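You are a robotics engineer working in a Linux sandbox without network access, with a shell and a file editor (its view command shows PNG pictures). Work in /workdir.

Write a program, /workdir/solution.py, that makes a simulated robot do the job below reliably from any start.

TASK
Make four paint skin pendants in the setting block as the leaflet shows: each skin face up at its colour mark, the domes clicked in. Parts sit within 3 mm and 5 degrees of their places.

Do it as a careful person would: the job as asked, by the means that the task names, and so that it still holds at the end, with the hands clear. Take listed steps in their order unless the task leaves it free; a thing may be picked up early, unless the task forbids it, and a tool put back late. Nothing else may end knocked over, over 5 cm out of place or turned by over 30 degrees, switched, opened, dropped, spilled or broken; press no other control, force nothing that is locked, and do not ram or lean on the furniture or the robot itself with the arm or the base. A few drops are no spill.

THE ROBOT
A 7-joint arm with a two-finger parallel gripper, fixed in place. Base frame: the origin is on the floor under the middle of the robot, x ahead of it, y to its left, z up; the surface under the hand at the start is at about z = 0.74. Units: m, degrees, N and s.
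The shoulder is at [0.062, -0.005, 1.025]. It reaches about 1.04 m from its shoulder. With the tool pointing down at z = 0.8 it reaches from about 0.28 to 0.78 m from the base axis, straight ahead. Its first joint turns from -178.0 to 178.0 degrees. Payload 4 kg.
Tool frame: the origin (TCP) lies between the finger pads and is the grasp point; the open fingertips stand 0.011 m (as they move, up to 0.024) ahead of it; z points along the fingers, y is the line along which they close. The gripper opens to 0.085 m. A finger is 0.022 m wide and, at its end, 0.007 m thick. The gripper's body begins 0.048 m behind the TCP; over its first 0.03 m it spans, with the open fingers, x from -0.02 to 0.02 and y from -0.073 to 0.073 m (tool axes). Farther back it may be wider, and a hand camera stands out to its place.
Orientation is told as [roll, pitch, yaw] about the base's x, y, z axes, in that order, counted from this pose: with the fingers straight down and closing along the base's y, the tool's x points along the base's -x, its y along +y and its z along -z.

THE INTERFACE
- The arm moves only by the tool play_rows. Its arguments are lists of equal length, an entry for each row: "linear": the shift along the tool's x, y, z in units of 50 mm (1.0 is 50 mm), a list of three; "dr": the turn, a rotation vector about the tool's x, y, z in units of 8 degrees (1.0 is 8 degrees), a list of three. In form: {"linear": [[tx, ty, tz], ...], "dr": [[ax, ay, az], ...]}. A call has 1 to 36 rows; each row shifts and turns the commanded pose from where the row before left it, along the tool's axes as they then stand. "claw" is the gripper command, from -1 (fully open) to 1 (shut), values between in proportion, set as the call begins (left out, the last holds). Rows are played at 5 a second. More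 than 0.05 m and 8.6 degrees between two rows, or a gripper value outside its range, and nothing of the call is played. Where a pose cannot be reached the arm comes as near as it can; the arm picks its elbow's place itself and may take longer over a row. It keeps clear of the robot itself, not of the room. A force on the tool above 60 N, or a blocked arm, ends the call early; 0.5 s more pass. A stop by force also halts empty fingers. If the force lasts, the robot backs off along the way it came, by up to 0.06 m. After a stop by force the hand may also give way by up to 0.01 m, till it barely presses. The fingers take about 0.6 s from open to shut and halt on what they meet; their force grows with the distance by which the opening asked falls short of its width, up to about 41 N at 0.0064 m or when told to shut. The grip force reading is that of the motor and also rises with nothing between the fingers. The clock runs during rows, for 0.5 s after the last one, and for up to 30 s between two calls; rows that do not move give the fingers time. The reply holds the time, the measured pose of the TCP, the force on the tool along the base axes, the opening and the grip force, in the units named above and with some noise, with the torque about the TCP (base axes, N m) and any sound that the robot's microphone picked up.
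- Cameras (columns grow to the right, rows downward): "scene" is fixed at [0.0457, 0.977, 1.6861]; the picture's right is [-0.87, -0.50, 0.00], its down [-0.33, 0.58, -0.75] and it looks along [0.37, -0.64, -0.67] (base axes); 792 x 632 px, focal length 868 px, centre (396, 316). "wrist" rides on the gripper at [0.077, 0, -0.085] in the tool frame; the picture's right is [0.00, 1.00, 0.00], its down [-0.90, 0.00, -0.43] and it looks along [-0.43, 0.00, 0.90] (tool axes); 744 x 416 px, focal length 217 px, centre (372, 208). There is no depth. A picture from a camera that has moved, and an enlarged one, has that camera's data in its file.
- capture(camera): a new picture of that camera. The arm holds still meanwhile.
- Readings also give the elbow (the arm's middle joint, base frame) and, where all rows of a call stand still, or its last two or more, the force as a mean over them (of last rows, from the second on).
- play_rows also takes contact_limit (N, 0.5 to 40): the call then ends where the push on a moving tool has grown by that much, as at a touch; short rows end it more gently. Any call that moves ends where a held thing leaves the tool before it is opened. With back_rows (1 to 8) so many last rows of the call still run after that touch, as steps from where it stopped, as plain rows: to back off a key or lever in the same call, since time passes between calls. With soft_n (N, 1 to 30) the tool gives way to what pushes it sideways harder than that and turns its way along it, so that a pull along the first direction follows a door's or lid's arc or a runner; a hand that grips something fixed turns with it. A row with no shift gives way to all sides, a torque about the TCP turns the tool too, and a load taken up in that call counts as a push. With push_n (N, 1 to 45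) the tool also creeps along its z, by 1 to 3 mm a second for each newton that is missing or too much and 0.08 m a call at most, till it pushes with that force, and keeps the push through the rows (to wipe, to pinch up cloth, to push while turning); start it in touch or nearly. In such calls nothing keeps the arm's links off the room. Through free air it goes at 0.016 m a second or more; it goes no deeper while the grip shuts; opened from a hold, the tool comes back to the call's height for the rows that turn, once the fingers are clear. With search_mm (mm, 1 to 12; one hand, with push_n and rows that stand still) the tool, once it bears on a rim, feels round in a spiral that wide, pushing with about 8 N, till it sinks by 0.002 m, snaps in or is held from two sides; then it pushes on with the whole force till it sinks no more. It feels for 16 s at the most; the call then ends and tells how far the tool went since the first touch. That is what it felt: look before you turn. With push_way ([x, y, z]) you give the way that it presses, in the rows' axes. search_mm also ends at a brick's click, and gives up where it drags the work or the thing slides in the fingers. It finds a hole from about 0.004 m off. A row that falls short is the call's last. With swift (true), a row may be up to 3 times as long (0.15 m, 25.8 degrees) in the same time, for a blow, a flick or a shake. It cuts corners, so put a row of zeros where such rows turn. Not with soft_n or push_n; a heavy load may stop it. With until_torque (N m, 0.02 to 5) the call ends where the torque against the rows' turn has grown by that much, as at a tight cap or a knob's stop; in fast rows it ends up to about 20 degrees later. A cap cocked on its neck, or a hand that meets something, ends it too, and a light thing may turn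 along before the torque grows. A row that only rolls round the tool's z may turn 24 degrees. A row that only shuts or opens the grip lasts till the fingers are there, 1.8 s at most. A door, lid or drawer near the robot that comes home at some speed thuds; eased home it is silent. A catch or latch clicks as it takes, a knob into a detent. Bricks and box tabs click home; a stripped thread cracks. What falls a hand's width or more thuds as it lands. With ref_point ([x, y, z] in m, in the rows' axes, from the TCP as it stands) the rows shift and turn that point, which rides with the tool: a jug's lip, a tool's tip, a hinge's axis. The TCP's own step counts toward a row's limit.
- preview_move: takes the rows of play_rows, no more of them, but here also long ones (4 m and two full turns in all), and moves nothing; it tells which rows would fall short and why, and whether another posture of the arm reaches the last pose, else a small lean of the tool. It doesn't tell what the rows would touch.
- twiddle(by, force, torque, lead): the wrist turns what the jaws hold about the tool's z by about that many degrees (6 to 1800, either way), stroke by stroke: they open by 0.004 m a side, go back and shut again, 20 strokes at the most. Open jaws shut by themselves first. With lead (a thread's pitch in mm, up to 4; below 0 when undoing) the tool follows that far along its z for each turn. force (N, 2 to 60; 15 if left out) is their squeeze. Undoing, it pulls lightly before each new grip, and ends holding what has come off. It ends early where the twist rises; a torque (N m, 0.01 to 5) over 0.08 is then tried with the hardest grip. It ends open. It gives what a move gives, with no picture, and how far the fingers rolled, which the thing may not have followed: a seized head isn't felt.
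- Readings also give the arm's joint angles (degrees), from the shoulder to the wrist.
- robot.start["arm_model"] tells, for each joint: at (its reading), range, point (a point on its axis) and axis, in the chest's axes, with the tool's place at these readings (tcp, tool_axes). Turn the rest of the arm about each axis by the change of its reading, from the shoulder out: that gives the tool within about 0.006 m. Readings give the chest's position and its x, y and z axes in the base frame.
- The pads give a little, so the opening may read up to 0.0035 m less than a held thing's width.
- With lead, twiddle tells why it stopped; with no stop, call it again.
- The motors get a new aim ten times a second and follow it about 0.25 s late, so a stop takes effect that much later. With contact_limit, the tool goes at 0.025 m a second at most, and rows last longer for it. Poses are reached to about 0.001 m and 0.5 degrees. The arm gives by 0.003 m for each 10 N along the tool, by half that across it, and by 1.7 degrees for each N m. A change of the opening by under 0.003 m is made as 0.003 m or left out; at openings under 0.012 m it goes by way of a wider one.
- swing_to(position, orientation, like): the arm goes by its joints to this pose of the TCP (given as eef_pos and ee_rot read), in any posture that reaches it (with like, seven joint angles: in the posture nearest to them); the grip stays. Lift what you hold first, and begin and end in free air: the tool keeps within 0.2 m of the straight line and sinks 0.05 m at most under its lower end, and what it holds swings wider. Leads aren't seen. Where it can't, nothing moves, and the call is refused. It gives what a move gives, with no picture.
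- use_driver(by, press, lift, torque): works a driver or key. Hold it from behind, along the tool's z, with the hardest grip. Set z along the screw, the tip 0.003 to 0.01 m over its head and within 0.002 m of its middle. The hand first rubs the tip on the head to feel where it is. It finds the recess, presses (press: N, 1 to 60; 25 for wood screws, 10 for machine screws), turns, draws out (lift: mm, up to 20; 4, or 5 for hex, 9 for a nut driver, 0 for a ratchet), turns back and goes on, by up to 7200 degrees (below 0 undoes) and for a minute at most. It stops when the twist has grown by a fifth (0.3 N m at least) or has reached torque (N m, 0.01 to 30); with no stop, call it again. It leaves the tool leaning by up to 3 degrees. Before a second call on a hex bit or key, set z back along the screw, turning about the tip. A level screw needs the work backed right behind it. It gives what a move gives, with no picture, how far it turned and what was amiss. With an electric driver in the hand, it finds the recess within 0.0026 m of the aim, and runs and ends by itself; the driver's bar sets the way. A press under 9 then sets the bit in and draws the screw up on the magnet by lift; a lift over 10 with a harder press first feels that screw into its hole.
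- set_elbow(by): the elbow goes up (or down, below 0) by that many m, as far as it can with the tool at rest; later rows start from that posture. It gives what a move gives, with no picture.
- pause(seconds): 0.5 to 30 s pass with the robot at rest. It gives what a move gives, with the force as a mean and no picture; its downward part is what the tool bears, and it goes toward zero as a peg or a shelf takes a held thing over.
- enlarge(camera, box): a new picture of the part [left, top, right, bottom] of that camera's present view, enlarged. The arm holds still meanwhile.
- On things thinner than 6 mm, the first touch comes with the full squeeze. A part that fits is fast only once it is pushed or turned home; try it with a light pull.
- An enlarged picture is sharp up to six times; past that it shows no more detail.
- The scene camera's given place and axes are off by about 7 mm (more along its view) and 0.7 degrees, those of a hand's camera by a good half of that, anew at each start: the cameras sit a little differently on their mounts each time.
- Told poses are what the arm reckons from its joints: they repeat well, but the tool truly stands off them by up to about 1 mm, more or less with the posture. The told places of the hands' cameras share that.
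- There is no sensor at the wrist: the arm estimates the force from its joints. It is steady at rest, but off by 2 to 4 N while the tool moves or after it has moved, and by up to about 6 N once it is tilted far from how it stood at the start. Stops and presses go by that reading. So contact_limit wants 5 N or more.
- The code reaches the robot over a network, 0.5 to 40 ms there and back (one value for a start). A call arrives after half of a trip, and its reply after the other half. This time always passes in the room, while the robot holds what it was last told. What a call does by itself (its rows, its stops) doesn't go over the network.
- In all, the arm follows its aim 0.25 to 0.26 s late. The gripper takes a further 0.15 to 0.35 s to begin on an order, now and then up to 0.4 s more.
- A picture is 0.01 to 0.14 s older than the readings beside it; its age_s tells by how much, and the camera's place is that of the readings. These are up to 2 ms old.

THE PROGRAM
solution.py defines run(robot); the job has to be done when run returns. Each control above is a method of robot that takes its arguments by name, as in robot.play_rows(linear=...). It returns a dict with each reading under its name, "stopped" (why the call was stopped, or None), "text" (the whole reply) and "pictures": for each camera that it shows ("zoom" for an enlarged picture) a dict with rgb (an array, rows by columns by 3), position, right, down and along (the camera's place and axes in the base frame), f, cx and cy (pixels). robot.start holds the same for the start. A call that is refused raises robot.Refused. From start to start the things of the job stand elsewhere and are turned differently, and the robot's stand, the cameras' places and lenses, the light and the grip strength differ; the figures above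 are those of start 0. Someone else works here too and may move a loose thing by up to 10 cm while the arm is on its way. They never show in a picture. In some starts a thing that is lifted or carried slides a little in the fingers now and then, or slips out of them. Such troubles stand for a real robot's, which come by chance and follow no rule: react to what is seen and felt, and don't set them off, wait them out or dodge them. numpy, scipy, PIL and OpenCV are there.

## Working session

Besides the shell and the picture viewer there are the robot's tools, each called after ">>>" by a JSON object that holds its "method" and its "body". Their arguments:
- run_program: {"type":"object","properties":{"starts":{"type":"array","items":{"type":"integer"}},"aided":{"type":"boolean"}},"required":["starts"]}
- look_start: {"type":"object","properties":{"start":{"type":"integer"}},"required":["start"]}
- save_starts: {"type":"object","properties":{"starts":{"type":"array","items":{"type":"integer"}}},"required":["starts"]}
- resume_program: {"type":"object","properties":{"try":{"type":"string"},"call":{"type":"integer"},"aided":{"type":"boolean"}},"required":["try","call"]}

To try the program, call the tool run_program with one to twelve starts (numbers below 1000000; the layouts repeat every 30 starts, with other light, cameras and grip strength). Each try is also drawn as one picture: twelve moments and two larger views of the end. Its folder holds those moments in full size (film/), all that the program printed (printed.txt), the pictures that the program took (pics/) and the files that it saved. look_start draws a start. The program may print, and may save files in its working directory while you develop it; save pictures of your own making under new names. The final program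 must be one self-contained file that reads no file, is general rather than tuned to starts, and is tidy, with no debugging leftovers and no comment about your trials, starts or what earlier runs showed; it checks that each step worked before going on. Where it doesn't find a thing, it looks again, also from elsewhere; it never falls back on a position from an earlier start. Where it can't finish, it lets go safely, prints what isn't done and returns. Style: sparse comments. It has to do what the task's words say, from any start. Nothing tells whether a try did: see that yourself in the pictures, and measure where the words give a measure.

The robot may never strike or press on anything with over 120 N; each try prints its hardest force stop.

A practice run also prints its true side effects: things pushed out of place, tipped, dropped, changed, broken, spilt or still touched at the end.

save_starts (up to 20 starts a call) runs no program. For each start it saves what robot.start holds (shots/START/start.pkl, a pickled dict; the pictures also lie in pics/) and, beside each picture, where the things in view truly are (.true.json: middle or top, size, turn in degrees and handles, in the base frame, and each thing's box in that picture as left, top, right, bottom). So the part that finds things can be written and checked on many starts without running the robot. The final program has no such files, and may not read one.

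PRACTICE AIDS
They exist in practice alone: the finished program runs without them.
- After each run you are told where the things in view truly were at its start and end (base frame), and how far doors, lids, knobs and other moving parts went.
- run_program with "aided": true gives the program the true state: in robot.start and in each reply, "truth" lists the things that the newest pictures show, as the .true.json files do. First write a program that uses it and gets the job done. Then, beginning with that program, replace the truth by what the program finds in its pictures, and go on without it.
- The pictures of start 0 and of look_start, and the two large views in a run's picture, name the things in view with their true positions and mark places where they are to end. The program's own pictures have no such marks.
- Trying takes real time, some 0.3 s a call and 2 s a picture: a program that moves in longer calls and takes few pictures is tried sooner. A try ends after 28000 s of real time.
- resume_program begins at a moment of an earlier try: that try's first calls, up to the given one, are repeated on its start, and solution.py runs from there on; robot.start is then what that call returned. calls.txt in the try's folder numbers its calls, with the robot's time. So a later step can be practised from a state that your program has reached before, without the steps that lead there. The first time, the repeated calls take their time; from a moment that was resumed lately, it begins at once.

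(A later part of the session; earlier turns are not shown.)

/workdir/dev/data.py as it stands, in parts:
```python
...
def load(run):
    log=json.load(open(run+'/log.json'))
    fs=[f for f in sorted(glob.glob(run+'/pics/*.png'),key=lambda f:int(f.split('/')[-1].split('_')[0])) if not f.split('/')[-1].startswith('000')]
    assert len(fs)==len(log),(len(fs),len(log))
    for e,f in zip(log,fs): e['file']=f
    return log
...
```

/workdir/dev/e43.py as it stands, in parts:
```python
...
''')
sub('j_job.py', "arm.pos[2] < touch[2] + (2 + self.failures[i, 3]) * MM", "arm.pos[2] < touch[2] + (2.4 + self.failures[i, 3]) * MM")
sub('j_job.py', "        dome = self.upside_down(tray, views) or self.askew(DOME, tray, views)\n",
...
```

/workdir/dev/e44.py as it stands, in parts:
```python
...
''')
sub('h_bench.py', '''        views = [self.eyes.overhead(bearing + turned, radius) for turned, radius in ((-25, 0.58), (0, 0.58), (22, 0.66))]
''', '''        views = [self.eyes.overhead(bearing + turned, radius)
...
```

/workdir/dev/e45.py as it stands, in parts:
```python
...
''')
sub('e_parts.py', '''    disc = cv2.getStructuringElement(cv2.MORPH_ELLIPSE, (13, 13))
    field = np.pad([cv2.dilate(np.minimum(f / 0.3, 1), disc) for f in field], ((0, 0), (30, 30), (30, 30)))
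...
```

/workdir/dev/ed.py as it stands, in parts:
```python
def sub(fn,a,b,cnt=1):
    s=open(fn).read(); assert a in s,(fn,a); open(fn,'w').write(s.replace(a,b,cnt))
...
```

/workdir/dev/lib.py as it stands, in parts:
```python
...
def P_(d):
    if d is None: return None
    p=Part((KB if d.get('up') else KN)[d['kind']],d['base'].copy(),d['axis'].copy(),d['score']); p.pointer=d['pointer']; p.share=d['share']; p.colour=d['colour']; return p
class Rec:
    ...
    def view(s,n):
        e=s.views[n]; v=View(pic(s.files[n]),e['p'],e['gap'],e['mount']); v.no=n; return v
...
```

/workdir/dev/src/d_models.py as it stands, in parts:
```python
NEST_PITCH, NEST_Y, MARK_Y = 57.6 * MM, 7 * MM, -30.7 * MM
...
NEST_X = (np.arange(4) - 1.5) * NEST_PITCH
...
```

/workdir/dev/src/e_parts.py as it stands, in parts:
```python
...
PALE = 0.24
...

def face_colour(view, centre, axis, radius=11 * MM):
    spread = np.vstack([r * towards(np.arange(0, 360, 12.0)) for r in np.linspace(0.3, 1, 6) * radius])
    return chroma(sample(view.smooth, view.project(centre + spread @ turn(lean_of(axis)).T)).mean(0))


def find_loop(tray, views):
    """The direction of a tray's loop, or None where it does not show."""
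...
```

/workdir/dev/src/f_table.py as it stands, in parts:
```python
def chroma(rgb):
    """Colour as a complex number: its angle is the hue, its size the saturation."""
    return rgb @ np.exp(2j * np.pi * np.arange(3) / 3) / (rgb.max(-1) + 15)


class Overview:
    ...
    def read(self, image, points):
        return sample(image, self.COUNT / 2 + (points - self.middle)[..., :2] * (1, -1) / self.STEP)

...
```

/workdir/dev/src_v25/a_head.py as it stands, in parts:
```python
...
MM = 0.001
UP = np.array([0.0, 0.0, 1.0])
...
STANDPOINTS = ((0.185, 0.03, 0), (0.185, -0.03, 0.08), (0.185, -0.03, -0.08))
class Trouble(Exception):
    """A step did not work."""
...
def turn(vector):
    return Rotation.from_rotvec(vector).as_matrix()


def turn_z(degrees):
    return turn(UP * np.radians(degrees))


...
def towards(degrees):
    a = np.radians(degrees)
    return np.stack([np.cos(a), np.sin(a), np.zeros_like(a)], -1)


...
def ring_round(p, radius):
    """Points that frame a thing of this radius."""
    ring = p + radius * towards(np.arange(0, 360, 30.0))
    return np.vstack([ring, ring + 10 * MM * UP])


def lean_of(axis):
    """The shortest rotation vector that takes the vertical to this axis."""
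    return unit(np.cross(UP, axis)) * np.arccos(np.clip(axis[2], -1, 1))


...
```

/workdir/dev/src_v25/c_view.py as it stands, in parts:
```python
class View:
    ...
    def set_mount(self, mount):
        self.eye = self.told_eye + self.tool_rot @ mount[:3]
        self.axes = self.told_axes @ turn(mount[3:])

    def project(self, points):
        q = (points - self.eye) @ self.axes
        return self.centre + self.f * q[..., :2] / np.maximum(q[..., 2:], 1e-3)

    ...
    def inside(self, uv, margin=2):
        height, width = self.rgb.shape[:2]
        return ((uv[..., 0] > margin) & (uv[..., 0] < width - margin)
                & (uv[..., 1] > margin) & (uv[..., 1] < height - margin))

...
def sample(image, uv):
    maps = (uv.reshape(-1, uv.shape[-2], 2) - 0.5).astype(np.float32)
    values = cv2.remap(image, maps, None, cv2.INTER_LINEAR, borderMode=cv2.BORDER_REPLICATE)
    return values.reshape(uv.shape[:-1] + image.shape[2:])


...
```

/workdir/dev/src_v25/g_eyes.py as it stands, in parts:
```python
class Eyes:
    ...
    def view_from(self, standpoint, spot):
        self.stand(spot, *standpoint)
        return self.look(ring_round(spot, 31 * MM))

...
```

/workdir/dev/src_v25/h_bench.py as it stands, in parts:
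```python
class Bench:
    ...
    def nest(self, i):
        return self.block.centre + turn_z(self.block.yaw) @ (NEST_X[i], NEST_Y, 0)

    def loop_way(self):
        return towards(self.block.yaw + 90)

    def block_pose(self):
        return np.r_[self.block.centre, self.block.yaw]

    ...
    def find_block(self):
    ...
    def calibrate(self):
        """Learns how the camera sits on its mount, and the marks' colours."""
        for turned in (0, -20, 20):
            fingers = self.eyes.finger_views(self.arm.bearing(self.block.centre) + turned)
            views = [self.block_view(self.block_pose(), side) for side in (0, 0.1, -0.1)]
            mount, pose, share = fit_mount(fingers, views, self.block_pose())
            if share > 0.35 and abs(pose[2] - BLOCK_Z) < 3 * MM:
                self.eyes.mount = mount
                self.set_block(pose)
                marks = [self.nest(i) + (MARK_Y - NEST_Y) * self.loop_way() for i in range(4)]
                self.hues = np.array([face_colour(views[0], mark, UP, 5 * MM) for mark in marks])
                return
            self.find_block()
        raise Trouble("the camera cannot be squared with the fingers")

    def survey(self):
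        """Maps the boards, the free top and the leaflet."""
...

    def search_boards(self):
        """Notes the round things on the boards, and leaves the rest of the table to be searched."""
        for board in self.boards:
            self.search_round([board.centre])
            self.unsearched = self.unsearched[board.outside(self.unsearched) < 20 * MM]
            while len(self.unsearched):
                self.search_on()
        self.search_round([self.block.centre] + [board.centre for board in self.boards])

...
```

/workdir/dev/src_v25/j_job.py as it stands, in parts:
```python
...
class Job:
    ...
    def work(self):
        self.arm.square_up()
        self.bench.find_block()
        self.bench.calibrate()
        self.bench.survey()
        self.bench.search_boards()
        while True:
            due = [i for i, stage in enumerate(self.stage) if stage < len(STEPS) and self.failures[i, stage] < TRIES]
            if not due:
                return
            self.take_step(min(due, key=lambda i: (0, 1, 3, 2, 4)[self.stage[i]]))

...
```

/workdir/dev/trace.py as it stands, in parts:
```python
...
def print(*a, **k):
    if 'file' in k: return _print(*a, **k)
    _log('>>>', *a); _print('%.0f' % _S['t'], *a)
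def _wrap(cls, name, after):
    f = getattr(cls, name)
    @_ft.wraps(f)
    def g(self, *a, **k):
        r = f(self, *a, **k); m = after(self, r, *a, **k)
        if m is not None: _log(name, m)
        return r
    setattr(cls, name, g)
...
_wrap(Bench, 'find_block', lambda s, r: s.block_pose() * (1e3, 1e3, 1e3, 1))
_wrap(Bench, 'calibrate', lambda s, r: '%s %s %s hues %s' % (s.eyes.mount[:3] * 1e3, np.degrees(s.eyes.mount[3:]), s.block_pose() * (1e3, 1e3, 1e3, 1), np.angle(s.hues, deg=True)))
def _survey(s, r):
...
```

View /workdir/dev/m1.png

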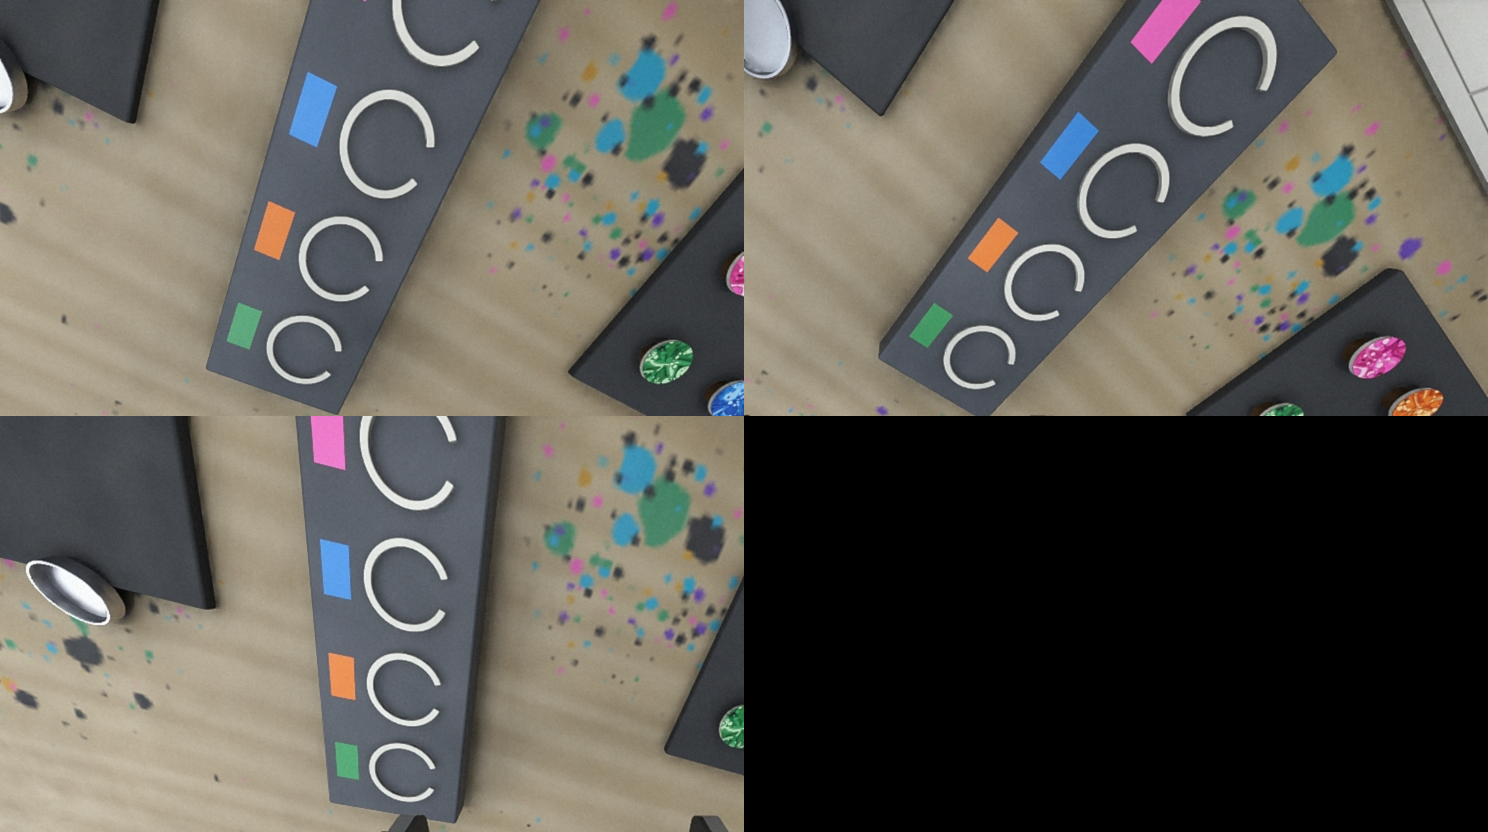

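```bash
cd /workdir/dev; cat src/b_arm.py; cat > c2.py <<'E'
from lib import *
import json
rows=[]
for run in sorted(glob.glob('/workdir/runs/03[346]_*'))+sorted(glob.glob('/workdir/runs/029_*')):
    if not os.path.exists(run+'/rec.pkl'): continue
    R=Rec(run)
    f=json.load(open(run+'/pics/000_wrist.json'))
    ms=[r for r in R.rec if r['who']=='mount']
    out=''
    if ms:
        m=ms[-1]; mount,pose,share=m['result']
        marks=[pose[:3]+turn_z(pose[3])@(x,MARK_Y,0) for x in NEST_X]
        S=[];H=[]
        for n in m['b']:
            v=R.view(n); v.set_mount(mount)
            ins=[v.inside(v.project(ring_round(k,5*MM)[:12])).all() for k in marks]
            c=np.array([face_colour(v,k,UP,5*MM) for k in marks])
            S.append(np.where(ins,np.abs(c),np.nan)); H.append(np.where(ins,np.angle(c,deg=True),np.nan))
        out='out %d minsat %.2f bestsat %.2f hue %s'%(np.isnan(S).sum(),np.nanmin(S),np.nanmax(S,0).min(),np.nanmedian(H,0).round())
    worst=1;wf=1
    for r in R.rec:
        if r['who'] in('review',) and r['span']>0:
            p=P_(r['result'])
            for n in r['views']:
                v=R.view(n)
                worst=min(worst,v.inside(v.project(ring_round(p.base,18*MM))).mean()); wf=min(wf,v.inside(v.project(ring_round(p.base,11*MM))).mean())
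    print(os.path.basename(run),'f',f.get('f') or f,out,'ring in %.2f face in %.2f'%(worst,wf),flush=True)
E
python c2.py 2>&1 | cut -c1-200
```

```text
class Arm:
    """Absolute moves. Spin is the hand's turn from having its camera on the far side."""

    def __init__(self, robot):
        self.robot = robot
        self.shoulder = np.array(robot.start["chest position"]) + robot.start["arm_model"]["point"][1]
        self.read(robot.start)
        self.aim, self.aim_rot = self.pos, self.rot
        self.opening, self.fence = None, NO_FENCE

    def read(self, reply):
        self.pos = np.array(reply["eef_pos"], float)
        self.rot = Rotation.from_euler("xyz", reply["ee_rot"], degrees=True).as_matrix() @ TOOL_DOWN
        self.gap = reply["finger_gap"]
        self.force = np.array(reply["contact_force"], float)
        self.joints = reply["joint angles"]
        self.text = reply["text"]
        self.rested = False

    def rest(self):
        """Lets the arm come to rest, and keeps the record of its aim from drifting."""
        if not self.rested:
            self.read(self.robot.pause(seconds=0.5))
            self.rested = True
            error, twist = self.pos - self.aim, Rotation.from_matrix(self.rot @ self.aim_rot.T).as_rotvec()
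            self.aim = self.aim + error * (1 if np.linalg.norm(error) > 1.5 * MM else 0.4)
            self.aim_rot = turn(twist * (1 if np.linalg.norm(twist) > np.radians(1) else 0.2)) @ self.aim_rot

    def bearing(self, p):
        return heading(p - self.shoulder)

    def attitude(self, p, spin=0.0, lean=0.0):
        outward = turn(np.array([0.0, -np.radians(lean), 0.0]))
        return turn_z(self.bearing(p)) @ outward @ turn_z(spin + 180) @ TOOL_DOWN

    def spin_of(self, p, rot):
        upright = turn(-lean_of(-rot[:, 2])) @ rot
        return wrap(heading(upright[:, 0]) - self.bearing(p))

    def reaches(self, p, rot):
        stretch = np.linalg.norm(p - WRIST_BEHIND * rot[:, 2] - self.shoulder)
        return 0.3 < stretch < WRIST_REACH and abs(self.spin_of(p, rot)) <= MAX_SPIN

    def crowding(self, p, rot):
        """How far the hand intrudes on the plane of the leaflet, which leans away from its foot."""
        corners, (normal, distance) = p + HAND_CORNERS @ rot.T, self.fence
        return max((corners @ normal - distance - 0.45 * (corners[:, 2] - TABLE_Z)).max() + 20 * MM, 0)

    def plan(self, poses, step):
        """Rows through the poses; the wrist turns the way that keeps it off its end stop."""
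        p, rot = self.aim, self.aim_rot
        spin = self.joints[6] + wrap(self.spin_of(p, rot) - self.joints[6])
        linear, dr = [], []
        for goal, goal_rot in poses:
            goal_spin = self.spin_of(goal, goal_rot)
            p0, lean0, yaw0 = p, lean_of(-rot[:, 2]), spin + self.bearing(p)
            lean1, yaw1 = lean_of(-goal_rot[:, 2]), goal_spin + self.bearing(goal)
            angle = abs(yaw1 - yaw0) + np.degrees(np.linalg.norm(lean1 - lean0))
            count = int(np.ceil(max(np.linalg.norm(goal - p0) / step, angle / 8, 1)))
            for t in np.arange(1, count + 1) / count:
                q = p0 + t * (goal - p0)
                q_rot = turn(lean0 + t * (lean1 - lean0)) @ turn_z(yaw0 + t * (yaw1 - yaw0) + 180) @ TOOL_DOWN
                linear.append((rot.T @ (q - p) / 0.05).tolist())
                dr.append((Rotation.from_matrix(rot.T @ q_rot).as_rotvec(degrees=True) / 8).tolist())
                p, rot = q, q_rot
            spin = goal_spin
        return linear, dr

    def follow(self, poses, step=0.04, **options):
        """Plays the way through the poses and tells whether it got to the end."""
        linear, dr = self.plan(poses, step)
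        for i in range(0, len(linear), 36):
            reply = self.robot.play_rows(linear=linear[i:i + 36], dr=dr[i:i + 36], **options)
            self.read(reply)
            if reply["stopped"] or "out of reach" in self.text:
                self.aim, self.aim_rot = self.pos, self.rot
                return False
        self.aim, self.aim_rot = poses[-1]
        return True

    def move(self, p, rot=None, **options):
        return self.follow([(p, self.aim_rot if rot is None else rot)], **options)

    def travel(self, p, rot, height=TRAVEL_Z):
        """Up to the given height, across, round the robot's body if need be, and down to the pose."""
        poses, sweep = [], wrap(self.bearing(p) - self.bearing(self.aim))
        if self.aim[2] < height - MM:
            poses += [(at_height(self.aim, height), self.aim_rot)] * 2
        if abs(sweep) > 60:
            midway = at_height(self.shoulder + 0.42 * towards(self.bearing(p) - sweep / 2), max(p[2], height))
            poses.append((midway, self.attitude(midway)))
        if p[2] < height - MM:
            poses += [(at_height(p, height), rot)] * 2
        return self.follow(poses + [(p, rot)])

    def square_up(self):
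        """Swings the arm into its plain posture: elbow up, and all joints far from their end stops."""
        bearing = float(self.bearing(self.pos))
        for radius in (0.4, 0.33, 0.47):
            p = at_height(self.shoulder + radius * towards(bearing), CLEAR_Z)
            angles = Rotation.from_matrix(self.attitude(p) @ TOOL_DOWN).as_euler("xyz", degrees=True)
            try:
                self.read(self.robot.swing_to(position=p.tolist(), orientation=angles.tolist(),
                                              like=[bearing, 20, 0, 90, 0, 70, 0]))
            except self.robot.Refused:
                continue
            self.aim, self.aim_rot = self.pos, self.rot
            return

    def feel(self, way, step=MM):
        """Goes that way till it touches something, and tells whether it did."""
        start, rot = self.aim, self.aim_rot
        stopped = not self.move(start + way, step=step, contact_limit=6)
        gone = unit(way) @ (self.pos - start)
        if "row's line" in self.text:
            self.aim, self.aim_rot = start + gone * unit(way), rot
        return stopped or gone < np.linalg.norm(way) - 1.5 * MM

    def land(self):
        """Goes down in small steps till the fingertips rest lightly on something."""
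        unloaded = self.force[2]
        for _ in range(9):
            self.move(self.aim - 0.8 * MM * UP)
            if self.force[2] > unloaded + 3:
                return

    def set_opening(self, opening):
        if opening != self.opening:
            claw = float(np.clip(1 - 2 * opening / FULL_OPEN, -1, 1))
            self.read(self.robot.play_rows(linear=[[0, 0, 0]], dr=[[0, 0, 0]], claw=claw))
            self.opening = opening
            if abs(self.gap - opening) > SQUEEZE + MM:
                self.rest()

    def camera_pose(self, eye, lean):
        """The tool pose that puts the camera at the eye point. It leans out as far as reach demands,
        and stands back as far as the leaflet does."""
        for back in np.arange(0, 0.15, 0.015):
            for angle in np.arange(lean + 200 * back, 45, 2.0):
                rot = self.attitude(eye, 0.0, angle)
                p = eye - rot @ CAMERA_AT - back * towards(self.bearing(eye))
                if self.reaches(p, rot) and not self.crowding(p, rot):
                    return p, rot
        return None
Traceback (most recent call last):
  File "/workdir/dev/c2.py", line 5, in <module>
    if not os.path.exists(run+'/rec.pkl'): continue
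           ^^
NameError: name 'os' is not defined. Did you forget to import 'os'?
```

```bash
cd /workdir/dev; sed -i 's/^import json/import json,os/' c2.py; python c2.py 2>&1 | cut -c1-200
```

```text
034_start101 f 216.9 out 1 minsat 0.41 bestsat 0.43 hue [ -34. -149.   23.  134.] ring in 1.00 face in 1.00
034_start113 f 216.9 out 2 minsat 0.36 bestsat 0.42 hue [ -41. -147.   22.  142.] ring in 1.00 face in 1.00
034_start122 f 216.9 out 0 minsat 0.34 bestsat 0.38 hue [ -44. -149.   24.  143.] ring in 1.00 face in 1.00
034_start123 f 216.9 out 1 minsat 0.38 bestsat 0.44 hue [ -38. -148.   22.  138.] ring in 1.00 face in 1.00
034_start124 f 216.9 out 0 minsat 0.35 bestsat 0.44 hue [ -46. -148.   23.  144.] ring in 1.00 face in 1.00
034_start125 f 216.9 out 1 minsat 0.33 bestsat 0.41 hue [ -49. -150.   25.  140.] ring in 1.00 face in 1.00
034_start126 f 216.9 out 0 minsat 0.34 bestsat 0.45 hue [ -40. -148.   23.  137.] ring in 1.00 face in 1.00
034_start127 f 216.9 out 0 minsat 0.34 bestsat 0.41 hue [ -44. -148.   23.  139.] ring in 1.00 face in 1.00
034_start128 f 216.9 out 0 minsat 0.37 bestsat 0.42 hue [ -35. -149.   22.  132.] ring in 1.00 face in 1.00
034_start129 f 216.9 out 1 minsat 0.38 bestsat 0.44 hue [ -40. -148.   22.  139.] ring in 1.00 face in 1.00
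034_start130 f 216.9 out 2 minsat 0.33 bestsat 0.39 hue [ -37. -148.   22.  134.] ring in 1.00 face in 1.00
034_start131 f 216.9 out 2 minsat 0.40 bestsat 0.44 hue [ -38. -148.   23.  137.] ring in 1.00 face in 1.00
036_start193 f 216.9 out 1 minsat 0.35 bestsat 0.44 hue [ -42. -148.   23.  143.] ring in 1.00 face in 1.00
029_start110 f 216.9  ring in 1.00 face in 1.00
029_start111 f 216.9  ring in 1.00 face in 1.00
029_start112 f 216.9  ring in 1.00 face in 1.00
029_start113 f 216.9  ring in 1.00 face in 1.00
029_start114 f 216.9  ring in 1.00 face in 1.00
029_start115 f 216.9  ring in 1.00 face in 1.00
029_start116 f 216.9  ring in 1.00 face in 1.00
029_start117 f 216.9  ring in 1.00 face in 1.00
029_start118 f 216.9  ring in 1.00 face in 1.00
029_start119 f 216.9  ring in 1.00 face in 1.00
029_start120 f 216.9  ring in 1.00 face in 1.00
029_start121 f 216.9  ring in 1.00 face in 1.00
```

```bash
cd /workdir/dev; cat > e46.py <<'E'
from ed import *
sub('e_parts.py','''def face_colour(view, centre, axis, radius=11 * MM):
    spread = np.vstack([r * towards(np.arange(0, 360, 12.0)) for r in np.linspace(0.3, 1, 6) * radius])
    return chroma(sample(view.smooth, view.project(centre + spread @ turn(lean_of(axis)).T)).mean(0))
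''','''def face_colour(view, centre, axis, radius=11 * MM):
    """The mean colour of a disc; none at all if the picture does not hold the whole of it."""
    spread = np.vstack([r * towards(np.arange(0, 360, 12.0)) for r in np.linspace(0.3, 1, 6) * radius])
    uv = view.project(centre + spread @ turn(lean_of(axis)).T)
    return chroma(sample(view.smooth, uv).mean(0)) * view.inside(uv).all()
''')
sub('h_bench.py','''"""Learns how the camera sits on its mount, and the marks' colours."""''','''"""Learns how the camera sits on its mount."""''')
sub('h_bench.py','''                marks = [self.nest(i) + (MARK_Y - NEST_Y) * self.loop_way() for i in range(4)]
                self.hues = np.array([face_colour(views[0], mark, UP, 5 * MM) for mark in marks])
''','')
sub('h_bench.py','''    def search_boards(self):
''','''    def read_marks(self):
        """Learns the colour of each nest's mark from close by."""
        for standpoint in STANDPOINTS:
            marks = [self.nest(i) + (MARK_Y - NEST_Y) * self.loop_way() for i in range(4)]
            self.hues = np.array([face_colour(self.eyes.view_from(standpoint, mark), mark, UP, 5 * MM)
                                  for mark in marks])
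            if np.abs(self.hues).min() > PALE:
                return
            self.find_block()
        raise Trouble("the colour marks are not to be made out")

    def search_boards(self):
''')
sub('j_job.py','''        self.bench.survey()
''','''        self.bench.survey()
        self.bench.read_marks()
''')
E
cd src; PYTHONPATH=.. python ../e46.py; cd ..
python - <<'E'
s=open('trace.py').read()
a="""lambda s, r: '%s %s %s hues %s' % (s.eyes.mount[:3] * 1e3, np.degrees(s.eyes.mount[3:]), s.block_pose() * (1e3, 1e3, 1e3, 1), np.angle(s.hues, deg=True)))"""
assert a in s
s=s.replace(a,"""lambda s, r: '%s %s %s' % (s.eyes.mount[:3] * 1e3, np.degrees(s.eyes.mount[3:]), s.block_pose() * (1e3, 1e3, 1e3, 1)))
_wrap(Bench, 'read_marks', lambda s, r: 'hues %s sat %s' % (np.angle(s.hues, deg=True), np.abs(s.hues) * 100))""")
open('trace.py','w').write(s)
E
./build.sh trace.py; cat summ.py t9.py
```

```text
1731 /workdir/solution.py
from lib import *
import sys,re
def summ(run):
    L=open(run+'/trace.txt').read().split('\n'); out=[]
    R=Rec(run); n=lambda k: sum(k in l for l in L)
    ch=[e for e in R.rec if e['who']=='check_held']
    sl=[]
    for a,k,b in zip(ch[::3],ch[1::3],ch[2::3]):
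        pa,pk,pb=P_(a['result']),P_(k['result']),P_(b['result']); seen=pa; w=None
        if pk.merit()>1.1*pa.merit() and pk.base[2]<a['part']['base'][2]-.0014: seen=pk; w='sunk'
        if pb.merit()>(1.3+np.linalg.norm(pb.base-seen.base)/.02+.6*np.linalg.norm(pb.axis-a['part']['axis']))*seen.merit(): seen=pb; w='swung'
        if w or not seen.is_there():
            rot=R.view(a['views'][0]).tool_rot
            sl.append('#%d %s %s %.2f/%.2f d%s t%.0f'%(a['views'][0],w,pa.kind.name,pa.merit(),seen.merit(),np.round((seen.base-a['part']['base'])@rot*1e3,1),np.degrees(np.arccos(min(1,seen.axis@a['part']['axis'])))))
    ids=[e for e in R.rec if e['who']=='identify']
    lo=lambda who,k: min([(round(float(e['result']['score']),2),round(e['result']['share'],2)) for e in R.rec if e['who']==who and e['result']],key=lambda x:x[k],default=(0,0))[k]
    loops=[float(l.split()[-1]) if 'None' not in l else 999 for l in L if 'review loop' in l]
    touches=[];c=0
    for l in L:
        if 'bring seat' in l: c=0 if c<0 else c
        if '! stopped in row' in l: c+=1
        if 'let_go' in l and c>1: touches.append(l.split()[1]+'x%d'%c)
        if 'let_go' in l or 'take_step' in l: c=0
    E=np.array(pickle.load(open(run+'/rec.pkl','rb'))['err'])
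    print(run.split('/')[-1],'picks',n('plan_grip'),'aside',n('free_place'),'ident %d (%d none)'%(len(ids),sum(e['result'] is None for e in ids)),'min id %.2f %.2f pick %.2f %.2f bring %.2f %.2f rev %.2f %.2f'%tuple(lo(w,k) for w in('identify','grip','bring','review') for k in (0,1)),
          'loop %.1f'%max(map(abs,loops),default=0),'snaps',n('snap'),'err %.1f'%np.abs(E[:,1:4]).max(),'retouch',touches, 'askew',sum('askew' in l and 'None' not in l for l in L), 'noblock',n('see_block False'))
    D=pickle.load(open(run+'/rec.pkl','rb')); seen={}
    for v in R.views.values():
        for t in tr(v['truth'] or []):
            if not any(k in t['name'] for k in ('dome','disc')) and t['name']!='pendant tray': seen.setdefault(t['name'],[]).append(t)
    moved={k:round(max(np.linalg.norm(np.array(t['centre'])-ts[0]['centre']) for t in ts)*1e3) for k,ts in seen.items()}
    line='    moved %s'%{k:m for k,m in moved.items() if m>1}
    if 'pendant leaflet' in seen and D.get('path'):
        t=seen['pendant leaflet'][0]; nrm=towards(t['yaw']+90.); foot=np.array(t['centre'])-.0965*nrm
        Pth=np.array(D['path']); C=Pth[:,None,1:4]+np.einsum('nij,kj->nki',Pth[:,4:].reshape(-1,3,3),np.vstack([HAND_CORNERS,[(0,.05,.02),(0,-.05,.02)]]))
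        a,b,h=(C-foot)@nrm,np.abs((C-foot)@np.cross(UP,nrm)),C[...,2]-TABLE_Z
        d=np.maximum(np.maximum((.51*h-a)*.89,b-.21),h-.265); k=d.min(1).argmin()
        line+=' leaflet clear %.0f @%d fence err %.0f mm %.0f deg'%(d.min()*1e3,Pth[k,0],(D['fence'][1]-foot@D['fence'][0])*1e3,wrap(heading(D['fence'][0])-heading(nrm)))
    print(line,[l.split('search_boards')[1] for l in L if ' search_boards ' in l])
    if D.get('J'): J=np.array(D['J'])[:,1:]; print('    J',J.min(0).round(),J.max(0).round())
    for s in sl: print('    ',s)
    for l in L:
        if '>>>' in l and 'end,' not in l or 'reach' in l or 'force' in l or 'thud' in l or 'straighten' in l or 'drag' in l or 'turn_over' in l: print('    ',l[:150])
for pat in sys.argv[1:]:
    for run in sorted(glob.glob('/workdir/runs/'+pat+'*')): summ(run)
import glob,re,sys,numpy as np
for pat in sys.argv[1:]:
  for run in sorted(glob.glob('/workdir/runs/'+pat+'*')):
    L=open(run+'/trace.txt').read().split('\n')
    for k,l in enumerate(L):
        if 'slipped from' in l:
            kind=l.split(': a ')[1].split()[0]
            m=re.search(r'\[ *([-\d.]+) +([-\d.]+) +([-\d.]+) *\]',L[k-1]) if 'left the tool' in L[k-1] else None
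            ids=[]
            for x in L[k+1:]:
                if 'look_for' in x: break
                if 'identify' in x and '-> '+kind in x: ids.append(x)
            p=np.array([float(g) for g in m.groups()]) if m else None
            s=''
            if ids:
                q=np.array([float(g) for g in re.search(r'-> \S+ \[ *([-\d.]+) +([-\d.]+) +([-\d.]+) *\]',ids[0]).groups()])
                s='went %s  %s'%(None if p is None else round(float(np.hypot(*(q-p)[:2]))),ids[0].split('-> ')[1][:60])
            print(run[-11:],l.split()[1],kind,p,s)
```

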